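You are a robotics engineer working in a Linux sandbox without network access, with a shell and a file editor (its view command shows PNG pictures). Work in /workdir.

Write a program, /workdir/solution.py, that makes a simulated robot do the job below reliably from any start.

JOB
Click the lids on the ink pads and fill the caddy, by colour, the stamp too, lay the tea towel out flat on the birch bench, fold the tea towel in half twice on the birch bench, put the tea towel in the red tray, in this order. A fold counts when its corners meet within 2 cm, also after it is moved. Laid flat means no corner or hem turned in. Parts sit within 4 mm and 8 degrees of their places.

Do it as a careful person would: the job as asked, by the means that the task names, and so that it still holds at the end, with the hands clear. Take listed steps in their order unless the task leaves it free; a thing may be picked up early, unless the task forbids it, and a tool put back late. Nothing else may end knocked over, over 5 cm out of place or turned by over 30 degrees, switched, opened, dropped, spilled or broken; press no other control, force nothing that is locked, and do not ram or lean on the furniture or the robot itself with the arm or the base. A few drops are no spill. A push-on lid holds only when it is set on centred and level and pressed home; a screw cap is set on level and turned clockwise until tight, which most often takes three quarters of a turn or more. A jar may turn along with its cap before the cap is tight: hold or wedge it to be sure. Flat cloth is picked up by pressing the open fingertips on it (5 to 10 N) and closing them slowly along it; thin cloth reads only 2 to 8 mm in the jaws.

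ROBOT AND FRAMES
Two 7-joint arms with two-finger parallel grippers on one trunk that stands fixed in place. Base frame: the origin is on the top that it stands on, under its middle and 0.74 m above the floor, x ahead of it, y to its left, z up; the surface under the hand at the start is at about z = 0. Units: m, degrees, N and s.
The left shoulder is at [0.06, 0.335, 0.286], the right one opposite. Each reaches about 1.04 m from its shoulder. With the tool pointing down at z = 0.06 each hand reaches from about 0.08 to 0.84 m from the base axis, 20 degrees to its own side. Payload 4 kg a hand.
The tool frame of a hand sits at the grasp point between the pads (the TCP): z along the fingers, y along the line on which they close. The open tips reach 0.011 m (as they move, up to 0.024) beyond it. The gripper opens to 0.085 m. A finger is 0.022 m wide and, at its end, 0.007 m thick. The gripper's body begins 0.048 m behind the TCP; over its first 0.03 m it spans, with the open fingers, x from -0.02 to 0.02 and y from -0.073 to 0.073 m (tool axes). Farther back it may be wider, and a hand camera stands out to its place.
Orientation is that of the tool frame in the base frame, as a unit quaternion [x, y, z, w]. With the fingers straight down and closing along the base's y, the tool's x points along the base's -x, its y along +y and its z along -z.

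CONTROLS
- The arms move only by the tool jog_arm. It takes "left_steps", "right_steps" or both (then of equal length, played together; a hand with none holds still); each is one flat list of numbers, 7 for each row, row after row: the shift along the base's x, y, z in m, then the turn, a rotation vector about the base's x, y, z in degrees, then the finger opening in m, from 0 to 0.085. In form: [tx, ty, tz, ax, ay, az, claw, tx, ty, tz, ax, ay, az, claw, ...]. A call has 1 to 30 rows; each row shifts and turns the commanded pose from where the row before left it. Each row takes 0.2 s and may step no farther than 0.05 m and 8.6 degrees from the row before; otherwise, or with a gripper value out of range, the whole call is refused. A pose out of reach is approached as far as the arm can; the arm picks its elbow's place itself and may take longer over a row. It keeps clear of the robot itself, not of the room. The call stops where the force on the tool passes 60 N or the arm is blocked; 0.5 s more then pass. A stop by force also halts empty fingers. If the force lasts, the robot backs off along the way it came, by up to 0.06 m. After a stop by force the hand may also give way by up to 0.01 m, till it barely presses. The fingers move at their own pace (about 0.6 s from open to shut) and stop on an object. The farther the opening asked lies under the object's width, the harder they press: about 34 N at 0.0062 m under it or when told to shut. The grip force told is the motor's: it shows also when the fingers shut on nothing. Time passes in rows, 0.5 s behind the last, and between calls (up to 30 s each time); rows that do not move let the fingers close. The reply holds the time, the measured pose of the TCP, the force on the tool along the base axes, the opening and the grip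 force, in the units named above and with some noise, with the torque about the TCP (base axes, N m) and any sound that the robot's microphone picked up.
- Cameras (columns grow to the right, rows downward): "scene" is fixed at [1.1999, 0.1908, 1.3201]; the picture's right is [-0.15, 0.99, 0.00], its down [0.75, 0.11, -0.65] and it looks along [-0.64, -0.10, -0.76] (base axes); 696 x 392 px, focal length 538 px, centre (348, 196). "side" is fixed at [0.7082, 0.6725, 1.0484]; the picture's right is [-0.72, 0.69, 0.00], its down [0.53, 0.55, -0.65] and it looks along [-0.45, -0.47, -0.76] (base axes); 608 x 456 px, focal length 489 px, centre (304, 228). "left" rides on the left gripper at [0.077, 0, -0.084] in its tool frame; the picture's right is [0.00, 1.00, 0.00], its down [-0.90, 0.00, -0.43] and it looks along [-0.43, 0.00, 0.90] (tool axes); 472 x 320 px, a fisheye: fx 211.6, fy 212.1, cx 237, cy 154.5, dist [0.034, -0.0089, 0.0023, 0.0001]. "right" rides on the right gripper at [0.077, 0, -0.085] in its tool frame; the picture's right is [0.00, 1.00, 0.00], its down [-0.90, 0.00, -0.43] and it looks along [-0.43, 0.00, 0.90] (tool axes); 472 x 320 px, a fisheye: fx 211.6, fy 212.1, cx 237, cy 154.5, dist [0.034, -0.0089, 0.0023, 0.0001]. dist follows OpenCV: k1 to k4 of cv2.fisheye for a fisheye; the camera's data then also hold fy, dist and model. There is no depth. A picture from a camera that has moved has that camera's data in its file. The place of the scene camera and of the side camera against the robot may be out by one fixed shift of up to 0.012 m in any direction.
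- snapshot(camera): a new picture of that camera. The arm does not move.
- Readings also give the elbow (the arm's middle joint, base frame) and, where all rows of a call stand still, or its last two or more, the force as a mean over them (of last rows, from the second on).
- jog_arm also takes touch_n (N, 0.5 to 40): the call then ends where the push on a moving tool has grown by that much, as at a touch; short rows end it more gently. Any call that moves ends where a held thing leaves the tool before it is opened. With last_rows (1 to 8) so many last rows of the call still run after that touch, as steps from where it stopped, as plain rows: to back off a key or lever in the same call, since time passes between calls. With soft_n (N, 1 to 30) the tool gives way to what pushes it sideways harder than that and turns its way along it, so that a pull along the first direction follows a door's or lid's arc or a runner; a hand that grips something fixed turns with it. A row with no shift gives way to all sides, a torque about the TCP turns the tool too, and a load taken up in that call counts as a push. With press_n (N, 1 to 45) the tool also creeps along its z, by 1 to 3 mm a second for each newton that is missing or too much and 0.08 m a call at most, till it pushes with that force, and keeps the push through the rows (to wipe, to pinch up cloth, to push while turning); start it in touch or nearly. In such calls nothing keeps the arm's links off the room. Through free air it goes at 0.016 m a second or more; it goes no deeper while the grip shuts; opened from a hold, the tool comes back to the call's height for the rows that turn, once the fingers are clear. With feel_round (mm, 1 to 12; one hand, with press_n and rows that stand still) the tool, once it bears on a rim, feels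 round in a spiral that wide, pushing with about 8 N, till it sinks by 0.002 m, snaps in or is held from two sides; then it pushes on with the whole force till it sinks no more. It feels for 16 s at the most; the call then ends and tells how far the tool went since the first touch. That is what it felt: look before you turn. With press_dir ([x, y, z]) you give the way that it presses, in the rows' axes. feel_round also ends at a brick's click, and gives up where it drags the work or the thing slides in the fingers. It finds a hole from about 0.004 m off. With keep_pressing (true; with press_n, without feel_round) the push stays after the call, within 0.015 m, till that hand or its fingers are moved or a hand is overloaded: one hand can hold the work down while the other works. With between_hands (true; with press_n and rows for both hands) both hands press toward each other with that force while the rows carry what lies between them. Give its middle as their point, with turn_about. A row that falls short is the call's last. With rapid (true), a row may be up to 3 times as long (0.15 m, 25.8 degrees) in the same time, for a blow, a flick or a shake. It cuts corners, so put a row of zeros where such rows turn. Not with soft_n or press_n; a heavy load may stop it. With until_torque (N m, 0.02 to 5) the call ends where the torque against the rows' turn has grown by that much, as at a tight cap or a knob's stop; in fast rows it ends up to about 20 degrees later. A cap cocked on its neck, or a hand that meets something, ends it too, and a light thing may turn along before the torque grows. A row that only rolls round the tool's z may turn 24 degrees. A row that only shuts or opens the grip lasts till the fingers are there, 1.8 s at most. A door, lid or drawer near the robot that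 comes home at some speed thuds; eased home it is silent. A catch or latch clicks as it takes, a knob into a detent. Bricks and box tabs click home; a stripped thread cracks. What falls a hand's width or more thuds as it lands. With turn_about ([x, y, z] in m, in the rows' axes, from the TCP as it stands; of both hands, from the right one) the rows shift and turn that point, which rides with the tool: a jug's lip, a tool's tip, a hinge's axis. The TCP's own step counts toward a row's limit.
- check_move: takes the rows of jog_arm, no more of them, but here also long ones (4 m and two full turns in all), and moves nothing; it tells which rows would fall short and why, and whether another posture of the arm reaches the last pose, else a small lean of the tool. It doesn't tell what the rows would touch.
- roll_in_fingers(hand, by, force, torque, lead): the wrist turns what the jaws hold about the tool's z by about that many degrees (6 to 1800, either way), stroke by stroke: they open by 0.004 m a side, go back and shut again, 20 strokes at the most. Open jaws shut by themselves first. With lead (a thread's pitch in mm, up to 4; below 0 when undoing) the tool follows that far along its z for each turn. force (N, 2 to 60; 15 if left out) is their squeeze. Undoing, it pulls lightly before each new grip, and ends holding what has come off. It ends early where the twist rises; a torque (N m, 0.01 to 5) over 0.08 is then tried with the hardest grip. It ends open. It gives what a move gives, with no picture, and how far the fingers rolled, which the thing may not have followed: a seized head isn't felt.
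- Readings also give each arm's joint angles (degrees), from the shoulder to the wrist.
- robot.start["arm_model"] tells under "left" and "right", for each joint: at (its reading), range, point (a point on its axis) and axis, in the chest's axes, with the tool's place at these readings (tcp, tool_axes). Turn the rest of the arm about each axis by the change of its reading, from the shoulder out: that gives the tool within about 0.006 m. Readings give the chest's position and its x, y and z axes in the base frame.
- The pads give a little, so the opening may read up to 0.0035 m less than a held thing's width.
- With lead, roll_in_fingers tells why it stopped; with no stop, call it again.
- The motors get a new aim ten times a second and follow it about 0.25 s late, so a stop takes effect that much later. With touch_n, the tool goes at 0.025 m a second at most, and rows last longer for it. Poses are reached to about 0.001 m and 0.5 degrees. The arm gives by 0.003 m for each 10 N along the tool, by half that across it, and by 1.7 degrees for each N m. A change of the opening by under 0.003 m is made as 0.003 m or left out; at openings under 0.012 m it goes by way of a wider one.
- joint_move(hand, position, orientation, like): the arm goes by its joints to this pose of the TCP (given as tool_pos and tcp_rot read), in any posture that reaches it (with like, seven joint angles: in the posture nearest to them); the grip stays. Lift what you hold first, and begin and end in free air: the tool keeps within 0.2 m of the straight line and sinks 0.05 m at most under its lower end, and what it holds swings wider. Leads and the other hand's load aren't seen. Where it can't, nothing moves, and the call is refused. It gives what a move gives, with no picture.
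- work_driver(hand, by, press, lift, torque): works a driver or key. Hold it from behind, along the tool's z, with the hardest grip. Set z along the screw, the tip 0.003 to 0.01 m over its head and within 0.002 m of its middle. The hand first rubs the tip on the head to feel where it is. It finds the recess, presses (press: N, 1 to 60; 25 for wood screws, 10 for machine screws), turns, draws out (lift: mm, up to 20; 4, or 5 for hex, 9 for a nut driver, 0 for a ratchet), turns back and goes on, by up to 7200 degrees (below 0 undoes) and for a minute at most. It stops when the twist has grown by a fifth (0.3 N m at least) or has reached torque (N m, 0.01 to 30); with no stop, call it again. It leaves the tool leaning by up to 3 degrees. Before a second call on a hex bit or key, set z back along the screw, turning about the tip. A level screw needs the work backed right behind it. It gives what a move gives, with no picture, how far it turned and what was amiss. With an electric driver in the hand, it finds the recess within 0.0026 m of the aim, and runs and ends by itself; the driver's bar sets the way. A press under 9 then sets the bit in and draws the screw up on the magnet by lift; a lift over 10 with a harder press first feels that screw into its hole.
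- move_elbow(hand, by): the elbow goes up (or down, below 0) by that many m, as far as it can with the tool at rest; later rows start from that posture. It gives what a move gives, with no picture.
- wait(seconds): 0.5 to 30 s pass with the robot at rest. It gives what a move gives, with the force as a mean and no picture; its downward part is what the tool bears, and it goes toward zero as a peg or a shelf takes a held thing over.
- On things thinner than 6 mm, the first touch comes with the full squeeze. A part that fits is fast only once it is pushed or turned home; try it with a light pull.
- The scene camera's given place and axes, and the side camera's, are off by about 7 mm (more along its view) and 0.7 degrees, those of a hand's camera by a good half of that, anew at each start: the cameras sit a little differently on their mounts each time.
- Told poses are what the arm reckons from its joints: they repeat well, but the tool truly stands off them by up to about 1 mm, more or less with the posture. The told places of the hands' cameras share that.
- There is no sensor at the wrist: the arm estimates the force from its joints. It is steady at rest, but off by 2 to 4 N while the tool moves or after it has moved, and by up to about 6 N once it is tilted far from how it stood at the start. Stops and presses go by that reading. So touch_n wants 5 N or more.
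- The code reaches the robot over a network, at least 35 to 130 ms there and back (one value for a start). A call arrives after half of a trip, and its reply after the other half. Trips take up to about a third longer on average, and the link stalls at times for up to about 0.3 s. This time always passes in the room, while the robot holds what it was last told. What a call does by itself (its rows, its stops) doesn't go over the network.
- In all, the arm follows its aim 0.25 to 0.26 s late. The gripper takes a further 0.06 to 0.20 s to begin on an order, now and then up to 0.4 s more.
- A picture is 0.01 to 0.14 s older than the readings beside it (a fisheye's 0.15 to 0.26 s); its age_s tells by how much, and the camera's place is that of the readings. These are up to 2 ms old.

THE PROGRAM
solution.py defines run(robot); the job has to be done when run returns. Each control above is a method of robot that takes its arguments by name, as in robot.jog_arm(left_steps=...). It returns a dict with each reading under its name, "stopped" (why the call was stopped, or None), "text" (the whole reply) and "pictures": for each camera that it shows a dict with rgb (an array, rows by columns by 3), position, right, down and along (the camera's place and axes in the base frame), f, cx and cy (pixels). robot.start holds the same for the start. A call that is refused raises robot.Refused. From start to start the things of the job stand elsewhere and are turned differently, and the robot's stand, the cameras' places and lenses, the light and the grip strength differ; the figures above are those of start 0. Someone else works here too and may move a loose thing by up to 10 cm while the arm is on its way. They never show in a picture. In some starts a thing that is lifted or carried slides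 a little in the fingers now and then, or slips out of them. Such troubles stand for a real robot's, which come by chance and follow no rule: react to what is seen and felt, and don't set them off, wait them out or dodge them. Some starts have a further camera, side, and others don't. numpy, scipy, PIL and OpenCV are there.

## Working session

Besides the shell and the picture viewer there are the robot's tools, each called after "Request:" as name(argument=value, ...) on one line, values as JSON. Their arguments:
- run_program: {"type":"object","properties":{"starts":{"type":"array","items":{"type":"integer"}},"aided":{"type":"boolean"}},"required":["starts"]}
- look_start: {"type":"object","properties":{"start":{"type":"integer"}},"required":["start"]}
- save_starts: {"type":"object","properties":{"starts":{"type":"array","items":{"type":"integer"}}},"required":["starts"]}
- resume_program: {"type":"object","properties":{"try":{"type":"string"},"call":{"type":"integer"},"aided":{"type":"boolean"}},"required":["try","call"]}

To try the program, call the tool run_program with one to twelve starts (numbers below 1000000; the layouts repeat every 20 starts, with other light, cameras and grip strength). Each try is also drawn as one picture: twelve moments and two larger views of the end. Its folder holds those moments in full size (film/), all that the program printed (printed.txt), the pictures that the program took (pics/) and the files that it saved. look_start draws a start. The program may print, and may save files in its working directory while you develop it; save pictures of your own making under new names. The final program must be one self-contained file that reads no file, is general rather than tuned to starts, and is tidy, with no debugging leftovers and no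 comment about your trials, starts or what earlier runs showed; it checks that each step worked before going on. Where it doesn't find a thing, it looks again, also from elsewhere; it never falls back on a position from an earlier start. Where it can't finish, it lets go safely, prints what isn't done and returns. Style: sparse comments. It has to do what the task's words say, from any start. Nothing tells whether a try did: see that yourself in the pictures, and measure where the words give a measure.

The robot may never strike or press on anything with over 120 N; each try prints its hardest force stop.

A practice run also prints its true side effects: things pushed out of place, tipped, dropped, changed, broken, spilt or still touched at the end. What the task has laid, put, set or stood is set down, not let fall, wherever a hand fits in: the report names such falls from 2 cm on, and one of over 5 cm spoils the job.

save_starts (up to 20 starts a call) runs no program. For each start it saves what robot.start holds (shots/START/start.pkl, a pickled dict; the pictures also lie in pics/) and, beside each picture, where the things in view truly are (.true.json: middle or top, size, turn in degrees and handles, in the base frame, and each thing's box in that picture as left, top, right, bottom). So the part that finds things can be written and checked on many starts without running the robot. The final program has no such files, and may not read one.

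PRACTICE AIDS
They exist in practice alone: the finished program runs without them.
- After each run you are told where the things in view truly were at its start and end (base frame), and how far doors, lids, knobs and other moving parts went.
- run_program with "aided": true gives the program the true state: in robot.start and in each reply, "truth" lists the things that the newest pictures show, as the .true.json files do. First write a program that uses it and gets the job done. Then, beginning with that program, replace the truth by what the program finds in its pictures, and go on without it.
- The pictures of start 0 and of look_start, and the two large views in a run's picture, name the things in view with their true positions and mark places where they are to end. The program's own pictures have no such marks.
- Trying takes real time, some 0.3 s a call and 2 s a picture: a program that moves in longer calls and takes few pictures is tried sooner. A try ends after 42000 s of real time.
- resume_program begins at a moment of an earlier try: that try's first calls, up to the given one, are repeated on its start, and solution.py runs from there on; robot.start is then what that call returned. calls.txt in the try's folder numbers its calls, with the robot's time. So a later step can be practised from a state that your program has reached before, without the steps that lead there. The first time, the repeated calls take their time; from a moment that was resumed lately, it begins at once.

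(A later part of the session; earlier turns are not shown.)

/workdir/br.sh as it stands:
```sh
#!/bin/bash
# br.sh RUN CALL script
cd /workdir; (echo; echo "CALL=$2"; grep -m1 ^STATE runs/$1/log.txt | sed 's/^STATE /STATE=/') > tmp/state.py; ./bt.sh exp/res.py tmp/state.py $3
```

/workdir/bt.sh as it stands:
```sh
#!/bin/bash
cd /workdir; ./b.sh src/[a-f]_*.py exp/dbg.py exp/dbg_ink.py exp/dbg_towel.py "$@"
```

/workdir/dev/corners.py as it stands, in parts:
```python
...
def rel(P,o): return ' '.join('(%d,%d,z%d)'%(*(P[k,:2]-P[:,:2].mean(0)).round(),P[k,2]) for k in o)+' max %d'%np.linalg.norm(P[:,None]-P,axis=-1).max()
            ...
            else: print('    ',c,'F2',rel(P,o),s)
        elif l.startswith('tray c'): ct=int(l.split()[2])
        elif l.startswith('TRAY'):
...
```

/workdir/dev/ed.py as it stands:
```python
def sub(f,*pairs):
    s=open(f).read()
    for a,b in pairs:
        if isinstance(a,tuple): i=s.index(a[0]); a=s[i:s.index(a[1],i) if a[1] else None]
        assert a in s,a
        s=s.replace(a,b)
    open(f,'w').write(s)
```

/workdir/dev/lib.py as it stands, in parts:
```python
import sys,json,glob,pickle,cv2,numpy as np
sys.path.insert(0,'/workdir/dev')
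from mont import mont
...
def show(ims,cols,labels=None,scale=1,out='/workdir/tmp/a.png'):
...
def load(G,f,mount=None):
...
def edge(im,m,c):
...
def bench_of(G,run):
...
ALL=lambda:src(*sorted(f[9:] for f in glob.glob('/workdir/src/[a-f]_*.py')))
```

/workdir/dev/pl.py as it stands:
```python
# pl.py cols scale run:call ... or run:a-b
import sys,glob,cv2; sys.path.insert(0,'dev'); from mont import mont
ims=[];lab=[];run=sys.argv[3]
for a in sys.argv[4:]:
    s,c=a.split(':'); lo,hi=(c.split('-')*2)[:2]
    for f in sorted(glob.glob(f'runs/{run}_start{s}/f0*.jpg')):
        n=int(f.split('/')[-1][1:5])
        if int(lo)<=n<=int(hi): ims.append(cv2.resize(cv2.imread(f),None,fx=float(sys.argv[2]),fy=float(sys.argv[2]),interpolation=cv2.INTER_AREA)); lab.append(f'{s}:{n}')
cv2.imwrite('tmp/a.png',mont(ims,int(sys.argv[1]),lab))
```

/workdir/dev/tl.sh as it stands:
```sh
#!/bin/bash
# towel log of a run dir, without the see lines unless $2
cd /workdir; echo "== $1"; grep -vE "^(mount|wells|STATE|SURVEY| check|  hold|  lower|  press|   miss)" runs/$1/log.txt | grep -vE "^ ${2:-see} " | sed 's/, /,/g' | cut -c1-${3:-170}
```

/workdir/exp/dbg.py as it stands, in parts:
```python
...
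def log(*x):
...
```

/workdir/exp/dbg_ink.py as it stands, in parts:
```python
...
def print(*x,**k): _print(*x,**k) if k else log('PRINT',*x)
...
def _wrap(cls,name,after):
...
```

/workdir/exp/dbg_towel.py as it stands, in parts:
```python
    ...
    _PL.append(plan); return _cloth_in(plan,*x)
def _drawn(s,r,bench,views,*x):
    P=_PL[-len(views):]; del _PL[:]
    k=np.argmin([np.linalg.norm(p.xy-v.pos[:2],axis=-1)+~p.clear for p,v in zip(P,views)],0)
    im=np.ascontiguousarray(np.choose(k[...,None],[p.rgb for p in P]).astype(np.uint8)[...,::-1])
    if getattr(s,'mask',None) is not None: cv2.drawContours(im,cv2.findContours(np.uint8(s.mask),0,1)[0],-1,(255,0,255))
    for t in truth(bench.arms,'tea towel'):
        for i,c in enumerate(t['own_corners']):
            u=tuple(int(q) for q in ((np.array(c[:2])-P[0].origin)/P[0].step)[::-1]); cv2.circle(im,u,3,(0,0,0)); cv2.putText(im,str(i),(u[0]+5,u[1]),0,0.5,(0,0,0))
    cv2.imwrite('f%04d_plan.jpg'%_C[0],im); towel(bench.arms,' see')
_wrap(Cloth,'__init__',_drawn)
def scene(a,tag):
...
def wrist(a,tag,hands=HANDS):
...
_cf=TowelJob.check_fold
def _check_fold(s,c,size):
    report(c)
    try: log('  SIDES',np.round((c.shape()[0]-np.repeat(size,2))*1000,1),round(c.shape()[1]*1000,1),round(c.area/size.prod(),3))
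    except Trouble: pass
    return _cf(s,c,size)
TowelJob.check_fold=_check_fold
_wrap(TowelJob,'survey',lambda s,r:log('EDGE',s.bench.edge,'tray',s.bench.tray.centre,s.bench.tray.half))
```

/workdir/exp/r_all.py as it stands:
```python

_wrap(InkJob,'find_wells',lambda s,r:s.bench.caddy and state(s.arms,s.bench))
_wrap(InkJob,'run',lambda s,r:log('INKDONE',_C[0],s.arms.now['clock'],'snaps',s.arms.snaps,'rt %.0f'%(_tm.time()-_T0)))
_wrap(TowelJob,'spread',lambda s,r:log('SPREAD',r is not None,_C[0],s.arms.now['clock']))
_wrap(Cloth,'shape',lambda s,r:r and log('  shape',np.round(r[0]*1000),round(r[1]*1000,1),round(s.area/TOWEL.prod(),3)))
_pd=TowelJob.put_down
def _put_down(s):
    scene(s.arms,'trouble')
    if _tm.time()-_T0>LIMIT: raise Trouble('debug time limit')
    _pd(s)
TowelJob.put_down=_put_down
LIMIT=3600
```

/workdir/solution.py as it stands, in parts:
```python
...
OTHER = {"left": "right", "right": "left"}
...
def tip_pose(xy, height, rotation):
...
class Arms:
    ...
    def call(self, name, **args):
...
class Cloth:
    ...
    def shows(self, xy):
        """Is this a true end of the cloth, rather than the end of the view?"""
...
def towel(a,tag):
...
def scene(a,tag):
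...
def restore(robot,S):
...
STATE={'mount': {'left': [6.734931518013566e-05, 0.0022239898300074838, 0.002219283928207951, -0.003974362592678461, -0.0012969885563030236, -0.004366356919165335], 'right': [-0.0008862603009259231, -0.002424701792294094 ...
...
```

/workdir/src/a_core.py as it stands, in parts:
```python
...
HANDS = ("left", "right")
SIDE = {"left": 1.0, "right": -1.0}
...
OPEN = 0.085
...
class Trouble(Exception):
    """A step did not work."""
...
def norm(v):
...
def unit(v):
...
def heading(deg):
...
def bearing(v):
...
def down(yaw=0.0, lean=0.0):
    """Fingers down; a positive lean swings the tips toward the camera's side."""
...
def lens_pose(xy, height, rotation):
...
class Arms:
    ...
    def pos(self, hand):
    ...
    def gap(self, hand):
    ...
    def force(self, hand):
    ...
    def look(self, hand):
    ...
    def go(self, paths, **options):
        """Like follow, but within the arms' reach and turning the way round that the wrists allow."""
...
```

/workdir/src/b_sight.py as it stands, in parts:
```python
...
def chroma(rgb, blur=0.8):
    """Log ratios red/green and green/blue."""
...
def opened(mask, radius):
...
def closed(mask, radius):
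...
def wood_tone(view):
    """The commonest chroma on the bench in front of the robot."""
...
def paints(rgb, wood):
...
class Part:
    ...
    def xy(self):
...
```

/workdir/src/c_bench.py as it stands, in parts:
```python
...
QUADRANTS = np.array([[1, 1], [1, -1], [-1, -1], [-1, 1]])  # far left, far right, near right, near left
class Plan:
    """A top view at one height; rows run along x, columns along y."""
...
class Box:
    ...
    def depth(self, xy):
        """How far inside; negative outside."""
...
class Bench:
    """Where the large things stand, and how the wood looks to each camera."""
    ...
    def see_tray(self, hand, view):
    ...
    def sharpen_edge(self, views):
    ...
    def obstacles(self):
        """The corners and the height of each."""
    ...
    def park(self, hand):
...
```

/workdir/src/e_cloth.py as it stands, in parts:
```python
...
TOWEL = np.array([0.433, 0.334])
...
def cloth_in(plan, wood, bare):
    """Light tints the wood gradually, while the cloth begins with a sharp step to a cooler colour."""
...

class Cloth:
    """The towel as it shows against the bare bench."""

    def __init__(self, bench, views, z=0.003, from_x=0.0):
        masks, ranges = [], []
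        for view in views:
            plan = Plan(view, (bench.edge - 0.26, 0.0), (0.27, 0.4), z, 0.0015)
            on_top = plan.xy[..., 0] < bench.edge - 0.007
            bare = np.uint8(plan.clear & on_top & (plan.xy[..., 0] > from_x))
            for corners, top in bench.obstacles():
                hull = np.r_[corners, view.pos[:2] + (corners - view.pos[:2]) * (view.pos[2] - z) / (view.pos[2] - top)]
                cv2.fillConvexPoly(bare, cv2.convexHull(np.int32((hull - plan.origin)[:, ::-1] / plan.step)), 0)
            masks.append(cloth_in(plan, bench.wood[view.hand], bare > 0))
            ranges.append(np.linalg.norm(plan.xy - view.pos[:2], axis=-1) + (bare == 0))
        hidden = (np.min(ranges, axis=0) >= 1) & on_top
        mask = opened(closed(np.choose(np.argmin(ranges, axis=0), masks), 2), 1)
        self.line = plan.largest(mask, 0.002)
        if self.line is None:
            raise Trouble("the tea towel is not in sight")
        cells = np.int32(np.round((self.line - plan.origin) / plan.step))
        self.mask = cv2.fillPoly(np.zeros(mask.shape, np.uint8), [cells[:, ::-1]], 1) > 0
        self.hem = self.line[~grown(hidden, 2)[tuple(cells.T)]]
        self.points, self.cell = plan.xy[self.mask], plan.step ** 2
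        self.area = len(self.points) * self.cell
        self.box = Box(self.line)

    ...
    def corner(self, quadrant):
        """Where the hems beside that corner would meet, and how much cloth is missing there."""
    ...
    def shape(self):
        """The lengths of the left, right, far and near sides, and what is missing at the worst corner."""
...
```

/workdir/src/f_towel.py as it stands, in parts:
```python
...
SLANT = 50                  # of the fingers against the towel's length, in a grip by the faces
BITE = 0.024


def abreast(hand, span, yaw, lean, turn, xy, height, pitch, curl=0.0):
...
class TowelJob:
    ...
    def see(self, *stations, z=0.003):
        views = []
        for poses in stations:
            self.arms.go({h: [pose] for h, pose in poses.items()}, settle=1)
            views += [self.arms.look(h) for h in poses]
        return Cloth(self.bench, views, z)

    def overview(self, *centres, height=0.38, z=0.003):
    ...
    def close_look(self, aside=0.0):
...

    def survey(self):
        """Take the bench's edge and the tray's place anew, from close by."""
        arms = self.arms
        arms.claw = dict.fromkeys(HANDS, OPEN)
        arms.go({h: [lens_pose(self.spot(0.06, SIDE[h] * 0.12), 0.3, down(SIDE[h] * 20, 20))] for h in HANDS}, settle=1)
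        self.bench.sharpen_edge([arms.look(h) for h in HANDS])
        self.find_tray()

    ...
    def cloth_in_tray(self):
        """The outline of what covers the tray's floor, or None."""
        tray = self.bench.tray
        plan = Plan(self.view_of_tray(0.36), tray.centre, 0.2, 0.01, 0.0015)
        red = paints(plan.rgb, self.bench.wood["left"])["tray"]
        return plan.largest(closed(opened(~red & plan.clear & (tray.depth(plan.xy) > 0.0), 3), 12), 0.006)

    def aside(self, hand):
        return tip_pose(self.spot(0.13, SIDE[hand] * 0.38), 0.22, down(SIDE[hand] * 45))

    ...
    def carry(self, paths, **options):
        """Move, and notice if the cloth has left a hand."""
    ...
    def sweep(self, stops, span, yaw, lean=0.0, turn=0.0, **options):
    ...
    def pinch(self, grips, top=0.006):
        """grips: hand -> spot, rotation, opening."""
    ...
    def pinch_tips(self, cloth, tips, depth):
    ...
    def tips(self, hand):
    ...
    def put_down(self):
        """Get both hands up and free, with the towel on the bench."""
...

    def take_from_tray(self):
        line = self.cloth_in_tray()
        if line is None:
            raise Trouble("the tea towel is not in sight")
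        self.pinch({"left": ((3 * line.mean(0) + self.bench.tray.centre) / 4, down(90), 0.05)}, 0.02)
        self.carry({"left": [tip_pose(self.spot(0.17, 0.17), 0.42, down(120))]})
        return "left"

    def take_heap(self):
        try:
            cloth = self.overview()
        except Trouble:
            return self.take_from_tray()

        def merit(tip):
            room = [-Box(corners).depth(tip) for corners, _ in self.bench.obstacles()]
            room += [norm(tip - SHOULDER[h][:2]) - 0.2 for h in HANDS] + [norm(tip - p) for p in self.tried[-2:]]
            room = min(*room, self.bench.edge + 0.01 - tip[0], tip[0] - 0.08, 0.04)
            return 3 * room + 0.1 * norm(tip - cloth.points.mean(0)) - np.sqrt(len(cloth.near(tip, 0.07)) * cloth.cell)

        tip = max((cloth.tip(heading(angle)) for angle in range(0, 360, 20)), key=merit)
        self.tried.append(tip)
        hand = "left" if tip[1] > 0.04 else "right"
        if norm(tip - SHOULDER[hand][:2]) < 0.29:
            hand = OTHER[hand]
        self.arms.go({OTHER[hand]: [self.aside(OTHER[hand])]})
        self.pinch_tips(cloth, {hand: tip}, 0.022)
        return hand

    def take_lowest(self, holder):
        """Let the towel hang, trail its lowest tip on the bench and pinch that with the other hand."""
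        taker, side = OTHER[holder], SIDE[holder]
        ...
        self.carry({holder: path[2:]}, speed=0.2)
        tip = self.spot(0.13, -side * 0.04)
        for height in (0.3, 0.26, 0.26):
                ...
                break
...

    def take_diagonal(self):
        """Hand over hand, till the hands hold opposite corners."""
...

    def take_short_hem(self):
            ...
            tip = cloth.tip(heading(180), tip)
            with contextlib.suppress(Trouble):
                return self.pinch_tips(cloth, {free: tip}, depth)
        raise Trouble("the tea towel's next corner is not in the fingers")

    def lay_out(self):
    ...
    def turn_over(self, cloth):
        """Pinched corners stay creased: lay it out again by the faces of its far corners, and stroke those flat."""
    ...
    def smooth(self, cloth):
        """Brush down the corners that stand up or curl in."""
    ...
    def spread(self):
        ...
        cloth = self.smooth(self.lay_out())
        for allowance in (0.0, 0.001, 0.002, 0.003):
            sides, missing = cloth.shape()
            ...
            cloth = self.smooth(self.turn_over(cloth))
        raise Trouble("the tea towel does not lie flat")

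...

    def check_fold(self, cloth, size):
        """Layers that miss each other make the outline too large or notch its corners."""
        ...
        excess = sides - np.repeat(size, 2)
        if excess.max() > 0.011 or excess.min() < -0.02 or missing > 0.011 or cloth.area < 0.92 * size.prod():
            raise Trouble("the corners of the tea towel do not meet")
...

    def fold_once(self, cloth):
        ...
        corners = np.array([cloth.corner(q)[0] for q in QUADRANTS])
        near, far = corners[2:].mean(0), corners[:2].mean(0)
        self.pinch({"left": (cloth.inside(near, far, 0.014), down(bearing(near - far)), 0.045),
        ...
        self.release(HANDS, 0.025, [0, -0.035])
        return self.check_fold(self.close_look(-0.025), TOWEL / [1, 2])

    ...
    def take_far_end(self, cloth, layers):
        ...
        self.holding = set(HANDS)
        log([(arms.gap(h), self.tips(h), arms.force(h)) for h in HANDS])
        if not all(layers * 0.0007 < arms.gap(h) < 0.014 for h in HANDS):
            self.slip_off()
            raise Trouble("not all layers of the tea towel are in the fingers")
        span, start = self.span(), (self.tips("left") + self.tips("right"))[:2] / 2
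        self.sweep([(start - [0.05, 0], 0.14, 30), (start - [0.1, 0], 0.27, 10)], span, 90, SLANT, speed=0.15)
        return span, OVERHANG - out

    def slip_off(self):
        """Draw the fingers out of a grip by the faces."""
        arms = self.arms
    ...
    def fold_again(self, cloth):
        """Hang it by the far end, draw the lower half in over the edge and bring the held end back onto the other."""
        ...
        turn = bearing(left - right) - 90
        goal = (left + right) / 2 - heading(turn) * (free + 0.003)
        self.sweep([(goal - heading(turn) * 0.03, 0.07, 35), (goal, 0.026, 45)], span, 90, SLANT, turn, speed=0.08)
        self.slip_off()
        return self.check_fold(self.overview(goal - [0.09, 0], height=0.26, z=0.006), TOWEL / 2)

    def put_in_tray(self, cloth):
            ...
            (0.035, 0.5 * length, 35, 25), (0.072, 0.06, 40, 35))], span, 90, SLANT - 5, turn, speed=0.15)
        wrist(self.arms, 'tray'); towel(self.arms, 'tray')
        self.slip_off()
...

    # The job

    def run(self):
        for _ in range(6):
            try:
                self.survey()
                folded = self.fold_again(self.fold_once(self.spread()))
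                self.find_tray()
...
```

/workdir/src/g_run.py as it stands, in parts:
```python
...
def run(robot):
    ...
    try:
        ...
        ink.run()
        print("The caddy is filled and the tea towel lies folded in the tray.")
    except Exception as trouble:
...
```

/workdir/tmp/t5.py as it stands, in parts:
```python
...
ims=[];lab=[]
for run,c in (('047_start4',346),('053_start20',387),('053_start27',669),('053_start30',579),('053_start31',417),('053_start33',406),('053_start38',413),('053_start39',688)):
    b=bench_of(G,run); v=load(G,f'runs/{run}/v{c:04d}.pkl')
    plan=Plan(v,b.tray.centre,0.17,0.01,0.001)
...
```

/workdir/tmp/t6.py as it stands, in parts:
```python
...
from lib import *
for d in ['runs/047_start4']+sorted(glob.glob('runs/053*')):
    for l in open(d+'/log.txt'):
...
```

View /workdir/tmp/a.png

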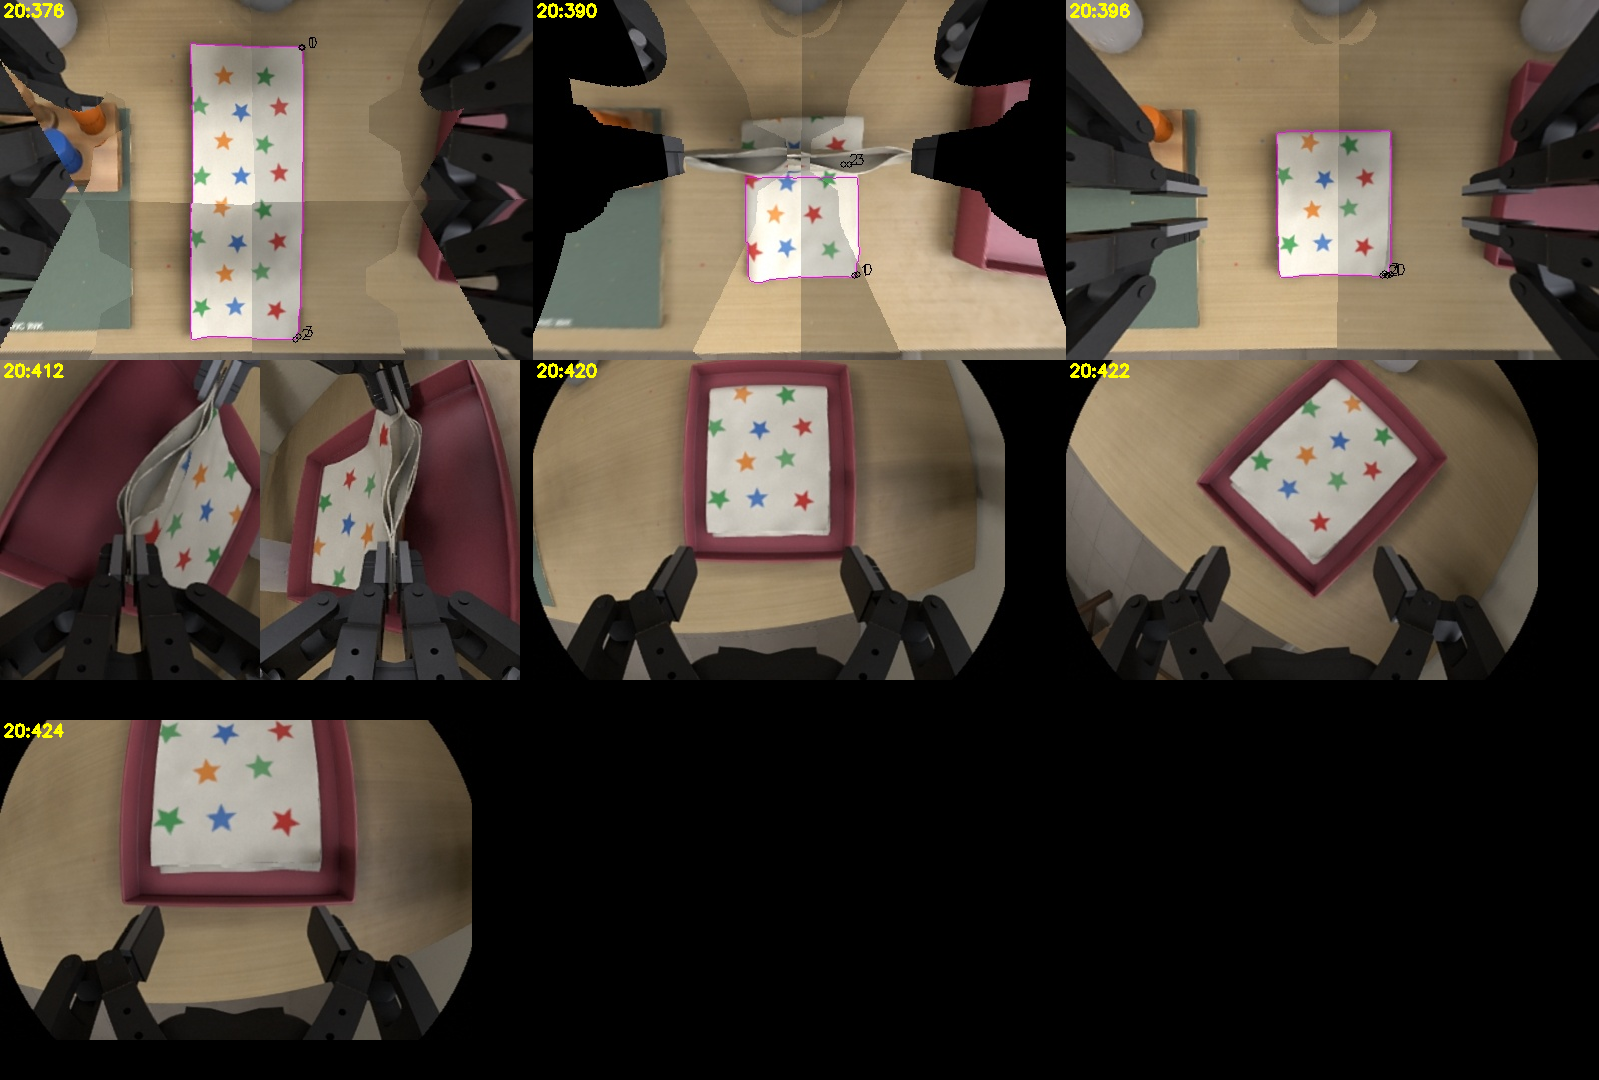

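```bash
cd /workdir && cp src/f_towel.py exp/f_towel_055.py && python3 - <<'E'
import sys; sys.path.insert(0,'dev')
from ed import sub
sub('src/e_cloth.py',(('class Cloth:','        self.line = plan.largest'),'''def cloth_on_bench(bench, views, z=0.003, from_x=0.0):
    """Each spot is taken from the nearest view that shows it."""
    masks, ranges = [], []
    for view in views:
        plan = Plan(view, (bench.edge - 0.26, 0.0), (0.27, 0.4), z, 0.0015)
        on_top = plan.xy[..., 0] < bench.edge - 0.007
        bare = np.uint8(plan.clear & on_top & (plan.xy[..., 0] > from_x))
        for corners, top in bench.obstacles():
            hull = np.r_[corners, view.pos[:2] + (corners - view.pos[:2]) * (view.pos[2] - z) / (view.pos[2] - top)]
            cv2.fillConvexPoly(bare, cv2.convexHull(np.int32((hull - plan.origin)[:, ::-1] / plan.step)), 0)
        masks.append(cloth_in(plan, bench.wood[view.hand], bare > 0))
        ranges.append(np.linalg.norm(plan.xy - view.pos[:2], axis=-1) + (bare == 0))
    mask = opened(closed(np.choose(np.argmin(ranges, axis=0), masks), 2), 1)
    return Cloth(plan, mask, (np.min(ranges, axis=0) >= 1) & on_top)


def cloth_in_tray(bench, view):
    plan = Plan(view, bench.tray.centre, 0.2, 0.01, 0.0015)
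    red = paints(plan.rgb, bench.wood[view.hand])["tray"]
    return Cloth(plan, closed(opened(~red & plan.clear & (bench.tray.depth(plan.xy) > 0.0), 2), 12), ~plan.clear)


class Cloth:
    """The towel's outline."""

    def __init__(self, plan, mask, hidden):
'''))
sub('src/f_towel.py',('Cloth(self.bench,','cloth_on_bench(self.bench,'),
(('    def survey(self):','    def aside(self'),'''    def find_edge(self):
        arms = self.arms
        arms.claw = dict.fromkeys(HANDS, OPEN)
        arms.go({h: [lens_pose(self.spot(0.06, SIDE[h] * 0.12), 0.3, down(SIDE[h] * 20, 20))] for h in HANDS}, settle=1)
        self.bench.sharpen_edge([arms.look(h) for h in HANDS])

    def find_tray(self):
        """Take the tray's place anew; returns the view of it."""
        self.arms.claw["left"] = OPEN
        for height in (0.33, 0.42, 0.5):
            above = lens_pose(self.bench.tray.centre + [0.02, 0], height, down(0, 10))
            self.arms.go({"left": [above], "right": [self.aside("right")]}, settle=1)
            view, before = self.arms.look("left"), self.bench.tray
            if self.bench.see_tray("left", view) and norm(self.bench.tray.centre - before.centre) < 0.02:
                return view
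        raise Trouble("the red tray is not in sight")

    def corner_height(self, cloth):
        """Of the far left corner, which ends on top; a look from the right shifts it by that much."""
        outward = unit(cloth.box.axes.sum(0))
        tip = cloth.tip(outward)
        return self.see({"right": lens_pose(tip - [0.07, 0.3], 0.23, down(0, 10))}, z=0.0).tip(outward, tip)[1] - tip[1]

'''),
('''        line = self.cloth_in_tray()
        if line is None:
            raise Trouble("the tea towel is not in sight")
        self.pinch({"left": ((3 * line.mean(0) + self.bench.tray.centre) / 4, down(90), 0.05)}, 0.02)
''','''        tray = self.bench.tray
        spot = cloth.points[np.argmax(np.minimum(tray.depth(cloth.points), 0.06) - np.linalg.norm(cloth.points - cloth.points.mean(0), axis=1) / 2)]
        self.pinch({"left": (spot, down(bearing(tray.axes[1])), 0.05)}, 0.02)
'''),
('def take_from_tray(self):','def take_from_tray(self, cloth):'),
('''        try:
            cloth = self.overview()
        except Trouble:
            return self.take_from_tray()
''','''        with contextlib.suppress(Trouble):
            return self.take_from_tray(cloth_in_tray(self.bench, self.find_tray()))
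        cloth = self.overview()
'''),
(('        for allowance in (0.0, 0.001, 0.002, 0.003):','        raise Trouble("the tea towel does not lie flat")'),'''        for allowance in (0.0, 0.001, 0.002, 0.003, 0.003):
            sides, missing = cloth.shape()
            short = np.repeat(TOWEL, 2) - sides
            flat = cloth.area > 0.975 * TOWEL.prod() and missing < 0.005 + allowance and short.max() < 0.009 + allowance
            if flat and self.corner_height(cloth) < 0.01 + allowance:
                return cloth
            if short[2:].min() > 0.016:
                raise Trouble("a long hem of the tea towel is turned in")
            cloth = self.smooth(self.turn_over(cloth))
'''),
('def check_fold(self, cloth, size):','def check_fold(self, cloth, size, allowance):'),
('if excess.max() > 0.011 or','if np.any(excess > np.repeat(allowance, 2)) or'),
('near, far = corners[2:].mean(0), corners[:2].mean(0)','near, far = (pair.mean(0) + cloth.box.axes[1] * ROLL for pair in (corners[2:], corners[:2]))'),
('TOWEL / [1, 2])','TOWEL / [1, 2], [0.016, 0.006])'),
('z=0.006), TOWEL / 2)','z=0.006), TOWEL / 2, [0.009, 0.012])'),
('BITE = 0.024\n','BITE = 0.024\nROLL = 0.0025               # the half that lands on top slides out by twice this\n'),
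('''        self.sweep([(start - [0.05, 0], 0.14, 30), (start - [0.1, 0], 0.27, 10)], span, 90, SLANT, speed=0.15)
''','''        self.sweep([(start - [0.05, 0], 0.14, 30), (start - [0.1, 0], 0.27, 10)], span, 90, SLANT, speed=0.15)
        log([(arms.gap(h), arms.now[h + "_grasp_force"]) for h in HANDS])
        if min(map(arms.gap, HANDS)) < layers * LAYER:
            raise Trouble("a layer of the tea towel has slipped out of the fingers")
'''),
('''        log([(arms.gap(h), self.tips(h), arms.force(h)) for h in HANDS])\n''',''),
('layers * 0.0007 < arms.gap(h)','layers * LAYER <= arms.gap(h)'),
('BITE = 0.024\n','BITE = 0.024\nLAYER = 0.0009              # the least that the jaws read for each layer\n'),
('goal = (left + right) / 2 - heading(turn) * (free + 0.003)','goal = (left + right) / 2 - heading(turn) * (free + 0.001) + heading(turn + 90) * 0.005'),
(("        wrist(self.arms, 'tray')",'    # The job'),'''        self.slip_off()
        cloth = cloth_in_tray(self.bench, self.find_tray())
        excess = np.sort(2 * cloth.box.half)[::-1] - TOWEL / 2
        log('TRAY', excess * 1000, cloth.corner(QUADRANTS[0])[1] * 1000, cloth.area / TOWEL.prod(), self.bench.tray.depth(cloth.line).min())
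        if np.any(np.abs(excess) > [0.013, 0.015]) or cloth.corner(QUADRANTS[0])[1] > 0.012 or self.bench.tray.depth(cloth.line).min() < 0.002:
            raise Trouble("the tea towel does not lie folded in the tray")

'''),
('''        for _ in range(6):
            try:
                self.survey()
''','''        self.find_edge()
        for _ in range(8):
            try:
'''))
sub('src/g_run.py',('''        print("The caddy''','''        bench.park(ink.hand)
        print("The caddy'''))
sub('exp/dbg_towel.py',('def _drawn(s,r,bench,views,*x):','def _drawn(s,bench,views):'),
("_wrap(Cloth,'__init__',_drawn)",'''_cob=cloth_on_bench; _cit=cloth_in_tray
def cloth_on_bench(b,v,*x):
    s=None
    try: s=_cob(b,v,*x); return s
    finally: _drawn(s,b,v)
def cloth_in_tray(b,v):
    s=_cit(b,v); _PL.append(Plan(v,b.tray.centre,0.2,0.01,0.0015)); _drawn(s,b,[v]); return s
_wrap(TowelJob,'corner_height',lambda s,r,c:log('  RISE',r))'''),
('def _check_fold(s,c,size):','def _check_fold(s,c,size,al):'),('_cf(s,c,size)','_cf(s,c,size,al)'),("_wrap(TowelJob,'survey'","_wrap(TowelJob,'find_edge'"))
E
grep -n "def take_from_tray" -A32 src/f_towel.py | head -20
```

```text
143:    def take_from_tray(self, cloth):
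144-        tray = self.bench.tray
145-        spot = cloth.points[np.argmax(np.minimum(tray.depth(cloth.points), 0.06) - np.linalg.norm(cloth.points - cloth.points.mean(0), axis=1) / 2)]
146-        self.pinch({"left": (spot, down(bearing(tray.axes[1])), 0.05)}, 0.02)
147-        self.carry({"left": [tip_pose(self.spot(0.17, 0.17), 0.42, down(120))]})
148-        return "left"
149-
150-    def take_heap(self):
151-        with contextlib.suppress(Trouble):
152-            return self.take_from_tray(cloth_in_tray(self.bench, self.find_tray()))
153-        cloth = self.overview()
154-
155-        def merit(tip):
156-            room = [-Box(corners).depth(tip) for corners, _ in self.bench.obstacles()]
157-            room += [norm(tip - SHOULDER[h][:2]) - 0.2 for h in HANDS] + [norm(tip - p) for p in self.tried[-2:]]
158-            room = min(*room, self.bench.edge + 0.01 - tip[0], tip[0] - 0.08, 0.04)
159-            return 3 * room + 0.1 * norm(tip - cloth.points.mean(0)) - np.sqrt(len(cloth.near(tip, 0.07)) * cloth.cell)
160-
161-        tip = max((cloth.tip(heading(angle)) for angle in range(0, 360, 20)), key=merit)
162-        self.tried.append(tip)
```

```bash
cd /workdir && cat > tmp/t10.py <<'E'
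import sys,re; sys.path.insert(0,'dev')
from lib import *
G=ALL(); globals().update({k:v for k,v in G.items() if k[0]!='_'})
ims=[];lab=[];seen=set()
for d in sorted(glob.glob('runs/0*'))[::-1]:
    s=d.split('start')[1]
    if s in seen: continue
    fs=sorted(glob.glob(d+'/v*.pkl'))
    if not fs or int(fs[0][-8:-4])>5: continue
    try: v=load(G,fs[0])
    except Exception as e: continue
    if v.hand!='left' or v.pos[2]<0.45: continue
    seen.add(s); b=Bench.__new__(Bench); b.wood={'left':wood_tone(v)}; b.tray=None; b.see_tray('left',v)
    plan=Plan(v,b.tray.centre,0.17,0.004,0.002); ch=chroma(plan.rgb)-b.wood['left']; m=(b.tray.depth(plan.xy)>0.012)&plan.clear
    red=paints(plan.rgb,b.wood['left'])['tray']
    q=np.percentile((ch[...,0]-ch[...,1])[m],1)
    print(s,'%.2f %.2f %.2f|'%((~red[m]).mean(),np.percentile(ch[...,0][m],1),q),end=' ')
    if (~red[m]).mean()>0.005: ims.append(edge(plan.rgb,red,(0,255,255))); lab.append(s)
if ims: show(ims,8,lab)
print()
for run,c in (('047_start4',346),('053_start20',387),('053_start27',669),('053_start30',579),('053_start31',417),('053_start33',406),('053_start38',413),('053_start39',688)):
    b=bench_of(G,run); v=load(G,f'runs/{run}/v{c:04d}.pkl'); c=cloth_in_tray(b,v); plan=Plan(v,b.tray.centre,0.2,0.01,0.0015); ch=(chroma(plan.rgb)-b.wood['left'])[c.mask]
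    print(run,np.median(ch,0))
E
python3 tmp/t10.py
```

```text
39 0.00 0.47 0.79| 38 0.00 0.50 0.80| 36 0.00 0.40 0.72| 33 0.00 0.52 0.80| 31 0.00 0.51 0.86| 30 0.00 0.47 0.79| 27 0.00 0.48 0.78| 25 0.00 0.47 0.79| 24 0.00 0.42 0.74| 20 0.00 0.43 0.80| 35 0.00 0.50 0.78| 32 0.00 0.41 0.73| 29 0.00 0.50 0.84| 28 0.00 0.44 0.75| 26 0.00 0.48 0.79| 23 0.00 0.47 0.83| 22 0.00 0.47 0.77| 10 0.00 0.45 0.77| 7 0.00 0.44 0.79| 4 0.00 0.46 0.81| 15 0.00 0.53 0.86| 1 0.00 0.48 0.82| 0 0.00 0.50 0.80| 11 0.00 0.52 0.91| 17 0.00 0.47 0.76| 13 0.00 0.48 0.82| 2 0.00 0.44 0.76| 18 0.00 0.43 0.77| 
047_start4 [-0.1154 -0.1988]
053_start20 [-0.1053 -0.1969]
053_start27 [-0.097  -0.1738]
053_start30 [-0.0992 -0.1781]
053_start31 [-0.1151 -0.2061]
053_start33 [-0.0941 -0.1651]
053_start38 [-0.0981 -0.1751]
053_start39 [-0.1023 -0.1725]
```

```bash
cd /workdir && python3 - <<'E'
import sys; sys.path.insert(0,'dev')
from ed import sub
sub('src/f_towel.py',(('    def take_from_tray','        self.carry({"left": [tip_pose(self.spot(0.17, 0.17)'),'''    def take_from_tray(self):
        points, tray = cloth_in_tray(self.bench, self.find_tray()).points, self.bench.tray
        points = points[tray.depth(points) > 0.05]
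        if len(points) < 300:
            raise Trouble("the tea towel is not in the tray")
        self.pinch({"left": (points.mean(0), down(bearing(tray.axes[1])), 0.05)}, 0.02)
'''),('self.take_from_tray(cloth_in_tray(self.bench, self.find_tray()))','self.take_from_tray()'))
E
cat > exp/r_g2.py <<'E'

def run(robot):
    a,b,t=restore(robot,STATE); b.edge=0.5633
    try:
        c=t.fold_again(t.close_look(-0.025))
        t.find_tray()
        t.put_in_tray(c)
    except Trouble as e: log('TROUBLE',e); scene(a,'trouble')
    t.run()
E
./br.sh 053_start20 347 "exp/r_all.py exp/r_g2.py" && sed -i 's/^LIMIT=3600/LIMIT=900/' solution.py
python3 - <<'E'
import sys; sys.path.insert(0,'/workdir/dev')
from ed import sub
sub('/workdir/dev/s.py',("        elif l.startswith('TRAY'): out.append('TRAY '+' '.join(x[:5] for x in re.findall(r'-?\\d+\\.\\d+',l)))",
"""        elif l.startswith('  RISE') and 'None' not in l: out.append('RISE %.0f'%(1000*float(l.split()[-1]))+(' (T %d)'%tr[0][np.argmax(tr[0][:,:2].sum(1)),2] if tr else ''))
        elif l.startswith('[('): out.append('g'+'/'.join('%.1f'%(g*1000)+'w'*(F<20) for g,F in eval(l)))
        elif l.startswith('TRAY'): out.append('c%d TRAY '%c+' '.join(x[:5] for x in re.findall(r'-?\\d+\\.\\d*',l))+(' (T %d)'%np.linalg.norm(tr[0][:,None]-tr[0],axis=-1).max() if tr else ''))"""))
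sub('/workdir/dev/corners.py',(("        elif l.startswith('tray c')",None),"        elif l.startswith('TRAY') and P is not None: print('    ',c,'TR',rel(P,o),l[5:].strip())\n"))
E
```

```text
(no output)
```

Request:
resume_program(try="053_start20", call=347, aided=true)

```text
start 20: the program crashed; ended at 923 s after 143 calls; force stops 0; side effects: towel is still touched; picture: runs/056_start20/film.png
truly, at the start (base frame, m): round ink pad middle [0.352, -0.387, 0.02], turned 90.0 degrees; round ink pad middle [0.413, -0.222, 0.02], turned -4.0 degrees; round ink pad middle [0.511, -0.285, 0.02], turned -10.0 degrees; round ink pad middle [0.349, -0.221, 0.02], turned -154.0 degrees; star stamp middle [0.41, -0.331, 0.031], turned 76.0 degrees; ink pad lid middle [0.472, -0.229, 0.014], turned 96.0 degrees; ink pad lid middle [0.418, -0.428, 0.014], turned -73.0 degrees; ink pad lid middle [0.352, -0.315, 0.014], turned -90.0 degrees; ink pad lid middle [0.523, -0.5, 0.008], turned -140.0 degrees; tea towel middle [0.275, 0.039, 0.023], its own corners [[0.381, 0.094, 0.001], [0.293, 0.033, 0.001], [0.182, 0.112, 0.001], [0.245, 0.072, 0.019]], 17% lying open; birch bench top [0.165, 0.03, 0.0], turned 90.0 degrees; towel tray top [0.301, 0.362, 0.004], turned 81.0 degrees; ink board middle [0.36, -0.315, 0.003], turned 90.0 degrees; ink caddy middle [0.258, -0.315, 0.013], turned 90.0 degrees; red tray middle [0.301, 0.362, 0.018], turned 81.0 degrees
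truly, at the end (base frame, m): round ink pad middle [0.285, -0.349, 0.026], turned 100.0 degrees; round ink pad middle [0.286, -0.283, 0.026], turned 25.0 degrees; round ink pad middle [0.231, -0.381, 0.026], turned 60.0 degrees; round ink pad middle [0.231, -0.249, 0.026], turned -165.0 degrees; star stamp middle [0.231, -0.315, 0.037], turned 76.0 degrees; ink pad lid middle [0.285, -0.349, 0.04], turned 106.0 degrees; ink pad lid middle [0.286, -0.283, 0.04], turned 11.0 degrees; ink pad lid middle [0.231, -0.381, 0.04], turned -30.0 degrees; ink pad lid middle [0.231, -0.249, 0.04], turned -148.0 degrees; tea towel middle [0.168, -0.085, 0.121], its own corners [[0.203, -0.054, 0.001], [0.214, -0.038, 0.001], [0.23, -0.079, 0.052], [0.228, -0.07, 0.063]], 9% lying open; birch bench top [0.165, 0.03, 0.0], turned 90.0 degrees; towel tray top [0.301, 0.362, 0.004], turned 81.0 degrees; ink caddy middle [0.258, -0.315, 0.013], turned 90.0 degrees; ink board middle [0.36, -0.315, 0.003], turned 90.0 degrees; red tray middle [0.301, 0.362, 0.018], turned 81.0 degrees
Traceback (most recent call last):
  File "solution.py", line 1355, in take_diagonal
    self.take_lowest(holder)
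    ~~~~~~~~~~~~~~~~^^^^^^^^
  File "solution.py", line 1341, in take_lowest
    cloth = self.see({taker: lens_pose(above, height, down(-side * 25, 18))})
  File "solution.py", line 1198, in see
    return cloth_on_bench(self.bench, views, z)
  File "solution.py", line 1654, in cloth_on_bench
    try: s=_cob(b,v,*x); return s
           ~~~~^^^^^^^^
  File "solution.py", line 1080, in cloth_on_bench
    return Cloth(plan, mask, (np.min(ranges, axis=0) >= 1) & on_top)
  File "solution.py", line 1095, in __init__
    raise Trouble("the tea towel is not in sight")
<run_path>.Trouble: the tea towel is not in sight

During handling of the above exception, another exception occurred:

Traceback (most recent call last):
  File "solution.py", line 1571, in run
    folded = self.fold_again(self.fold_once(self.spread()))
                                            ~~~~~~~~~~~^^
  File "solution.py", line 1621, in g
    try: r=f(self,*x,**k); return r
           ~^^^^^^^^^^^^^
  File "solution.py", line 1436, in spread
    self.take_diagonal()
    ~~~~~~~~~~~~~~~~~~^^
  File "solution.py", line 1367, in take_diagonal
    self.put_down()
    ~~~~~~~~~~~~~^^
  File "solution.py", line 1705, in _put_down
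    if _tm.time()-_T0>LIMIT: raise Trouble('debug time limit')
                             ^^^^^^^^^^^^^^^^^^^^^^^^^^^^^^^^^
<run_path>.Trouble: debug time limit

During handling of the above exception, another exception occurred:

Traceback (most recent call last):
  File "solution.py", line 1717, in run
    t.run()
    ~~~~~^^
  File "solution.py", line 1577, in run
    self.put_down()
    ~~~~~~~~~~~~~^^
  File "solution.py", line 1705, in _put_down
    if _tm.time()-_T0>LIMIT: raise Trouble('debug time limit')
                             ^^^^^^^^^^^^^^^^^^^^^^^^^^^^^^^^^
<run_path>.Trouble: debug time limit
```

```bash
cd /workdir && python3 dev/s.py 056; python3 dev/corners.py 056
```

```text
== 056_start20 g2.4/2.4|LOW 160 3|LOW 162 6|c377[220 219 168 170] 2.4 0.26 (T 21)|*: T is not in sight.|*: T is not in sight.|*: T is not in sight.|*: T is not in sight.|!446 left OOR: row 1|*: T is not in sight.|*: T is not in sight.|!467 right OOR: row 1|*: T is not in sight.|*: T is not in sight.|**: debug time limit.
     377 F2 (-1,0,z1) (2,-4,z2) (1,0,z7) (-1,4,z22) max 21 [3.4 2.3 1. 3.1] 2.4 1.042
```

```bash
cd /workdir && dev/tl.sh 056_start20 xx 150 | sed -n 6,42p; python3 dev/pl.py 4 0.72 056 20:378-470
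```

```text
  LOWER [0.4715 0.077 ] [ 0.4796 -0.0833] 0.1605 0.0034
 see c 371 t 666.4 [[456,79,1],[459,75,3],[280,67,143],[280,79,145]] 0.3 0.145
  LOWER [0.4599 0.0807] [ 0.4661 -0.0812] 0.1621 0.0062
 see c 377 t 677.0 [[457,79,1],[460,75,2],[459,78,7],[457,82,22]] 0.27 0.023
SHAPE area 0.260 [228. 172.] [([462.0,81.0],2),([461.0,-86.0],2),([243.0,-91.0],2),([242.0,79.0],0)]
  shape [220. 219. 168. 170.] 2.4 0.26
  shape [220. 219. 168. 170.] 2.4 0.26
  SIDES [3.4 2.3 1.  3.1] 2.4 1.042
  shape [220. 219. 168. 170.] 2.4 0.26
TROUBLE not all layers of the tea towel are in the fingers
 trouble c 391 t 712.6 [[571,78,1],[576,74,2],[575,78,5],[576,80,21]] 0.27 0.021
EDGE 0.5633 tray [0.3011 0.3638] [0.1398 0.1133]
 see c 400 t 725.6 [[571,78,1],[576,74,2],[575,78,5],[576,80,21]] 0.27 0.021
 pinch c 405 [('r',[382.0,-72.0],-130,80,0.0043)]
 see c 409 t 746.6 [[231,-54,1],[260,-58,1],[265,-62,2],[266,-51,7]] 0.1 0.186
PRINT Trying again: the tea towel is not in sight.
 see c 413 t 757.3 [[225,-60,1],[250,-55,1],[258,-58,3],[258,-51,10]] 0.1 0.186
PRINT Trying again: the tea towel is not in sight.
 trouble c 414 t 757.3 [[225,-60,1],[250,-55,1],[258,-58,3],[258,-51,10]] 0.1 0.186
 see c 424 t 775.6 [[334,66,1],[325,94,1],[321,103,4],[315,108,12]] 0.11 0.081
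 pinch c 430 [('r',[253.0,19.0],-142,71,0.0049)]
 see c 434 t 801.8 [[154,-121,16],[121,-92,17],[104,-46,21],[104,-38,33]] 0.08 0.212
PRINT Trying again: the tea towel is not in sight.
 see c 438 t 811.9 [[153,-123,17],[123,-95,17],[104,-48,21],[103,-39,34]] 0.08 0.212
PRINT Trying again: the tea towel is not in sight.
 trouble c 439 t 811.9 [[154,-123,18],[122,-95,17],[103,-48,21],[102,-40,34]] 0.08 0.212
 elbow 442 r 0.022 [ 0.26 -0.12  0.59] [ 0.28 -0.18  0.61] 1.4
 elbow 446 l 0.087 [0.2  0.55 0.62] [0.16 0.43 0.68] 2.0
   !! 446 827.1 move_elbow ['left hand out of reach,approached as far as the arm can: row 1']
 see c 450 t 830.4 [[349,13,4],[284,3,1],[258,20,1],[232,56,6]] 0.14 0.07
 pinch c 455 [('r',[408.0,17.0],15,61,0.0032)]
 see c 459 t 854.5 [[172,-46,1],[208,-17,1],[211,-26,3],[205,-19,10]] 0.09 0.208
PRINT Trying again: the tea towel is not in sight.
 see c 463 t 864.5 [[181,-42,1],[212,-21,1],[212,-29,3],[204,-22,10]] 0.09 0.209
PRINT Trying again: the tea towel is not in sight.
 trouble c 464 t 864.5 [[181,-42,1],[212,-21,1],[212,-29,3],[204,-22,10]] 0.09 0.209
 elbow 467 r 0.093 [ 0.4  -0.43  0.52] [ 0.35 -0.34  0.59] 3.4
```

View /workdir/tmp/a.png

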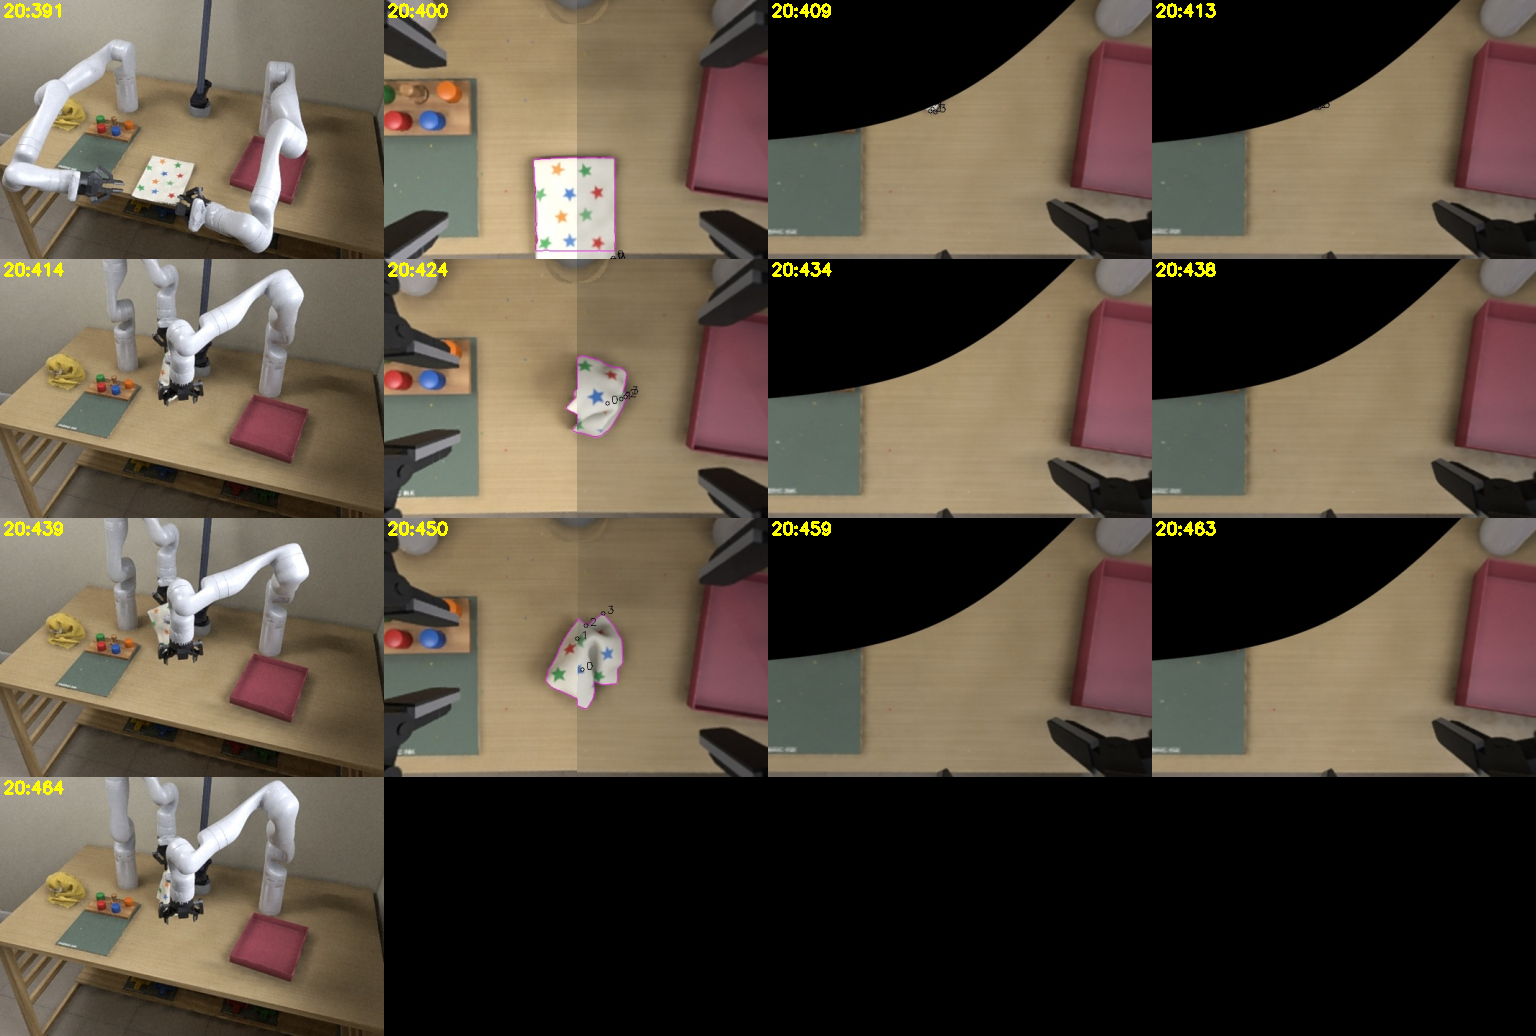

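```bash
cd /workdir && python3 - <<'E'
import sys; sys.path.insert(0,'dev')
from ed import sub
sub('src/f_towel.py',(('    def take_lowest(self, holder):','    def take_diagonal'),'''    def lowest_tip(self, holder, trail):
        """Let the towel hang and trail its lowest tip on the bench."""
        taker, side = OTHER[holder], SIDE[holder]
        path = [tip_pose(self.spot(back, side * y), z, down(side * 150)) for back, y, z in trail]
        self.arms.claw[taker] = OPEN
        self.carry({holder: path[:2], taker: [self.aside(taker)] * 2})
        self.carry({holder: path[2:]}, speed=0.2)
        tip = self.spot(trail[-1][0] - 0.285, -side * 0.04)
        for height in (0.3, 0.26, 0.26):
            above = np.array([max(tip[0], self.spot(0.17)[0]), tip[1]])
            cloth = self.see({taker: lens_pose(above, height, down(-side * 25, 18))})
            tip = cloth.tip(heading(-side * 25))
            if cloth.shows(tip) and norm(tip - above) < 0.1:
                break
        if norm(tip - self.tips(holder)[:2]) < 0.16:
            raise Trouble("the tea towel's lowest tip does not show")
        return cloth, {taker: tip}

    def take_lowest(self, holder):
        try:
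            found = self.lowest_tip(holder, [(0.2, 0.0, 0.4), (0.055, -0.07, 0.545), (0.27, 0.03, 0.33), (0.415, 0.1, 0.16)])
        except Trouble:
            if not self.holding:
                raise
            found = self.lowest_tip(holder, [(0.3, 0.05, 0.33), (0.1, -0.06, 0.33), (0.28, 0.03, 0.13), (0.39, 0.09, 0.04)])
        self.pinch_tips(*found, 0.019)

'''),('self.spot(trail[-1][0] - 0.285, -side * 0.04)','self.spot(0.13, -side * 0.04)'))
E
cat > exp/r_g2.py <<'E'

def tw(a,tag):
    a.call('snapshot',camera='scene'); towel(a,tag)
def run(robot):
    a,b,t=restore(robot,STATE); b.edge=0.5633
    so=t.slide_out
    def slide(c):
        rows=a.rows
        def r2(r,**o):
            if 'press_n' in o: log('tips',[t.tips(h) for h in HANDS])
            q=rows(r,**o)
            if 'press_n' in o: log('tips',[t.tips(h) for h in HANDS],[a.force(h) for h in HANDS])
            return q
        a.rows=r2; r=so(c); a.rows=rows; tw(a,'slid'); wrist(a,'slid'); return r
    t.slide_out=slide
    try:
        c=t.fold_again(t.close_look(-0.025))
        t.find_tray()
        t.put_in_tray(c)
    except Trouble as e: log('TROUBLE',e); scene(a,'trouble'); t.put_down()
    try:
        h=t.take_heap(); tw(a,'heap')
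        t.take_diagonal()
    except Trouble as e: log('TROUBLE',e); scene(a,'trouble')
E
./br.sh 053_start20 347 "exp/r_all.py exp/r_g2.py" && sed -i 's/^LIMIT=3600/LIMIT=700/' solution.py
```

```text
(no output)
```

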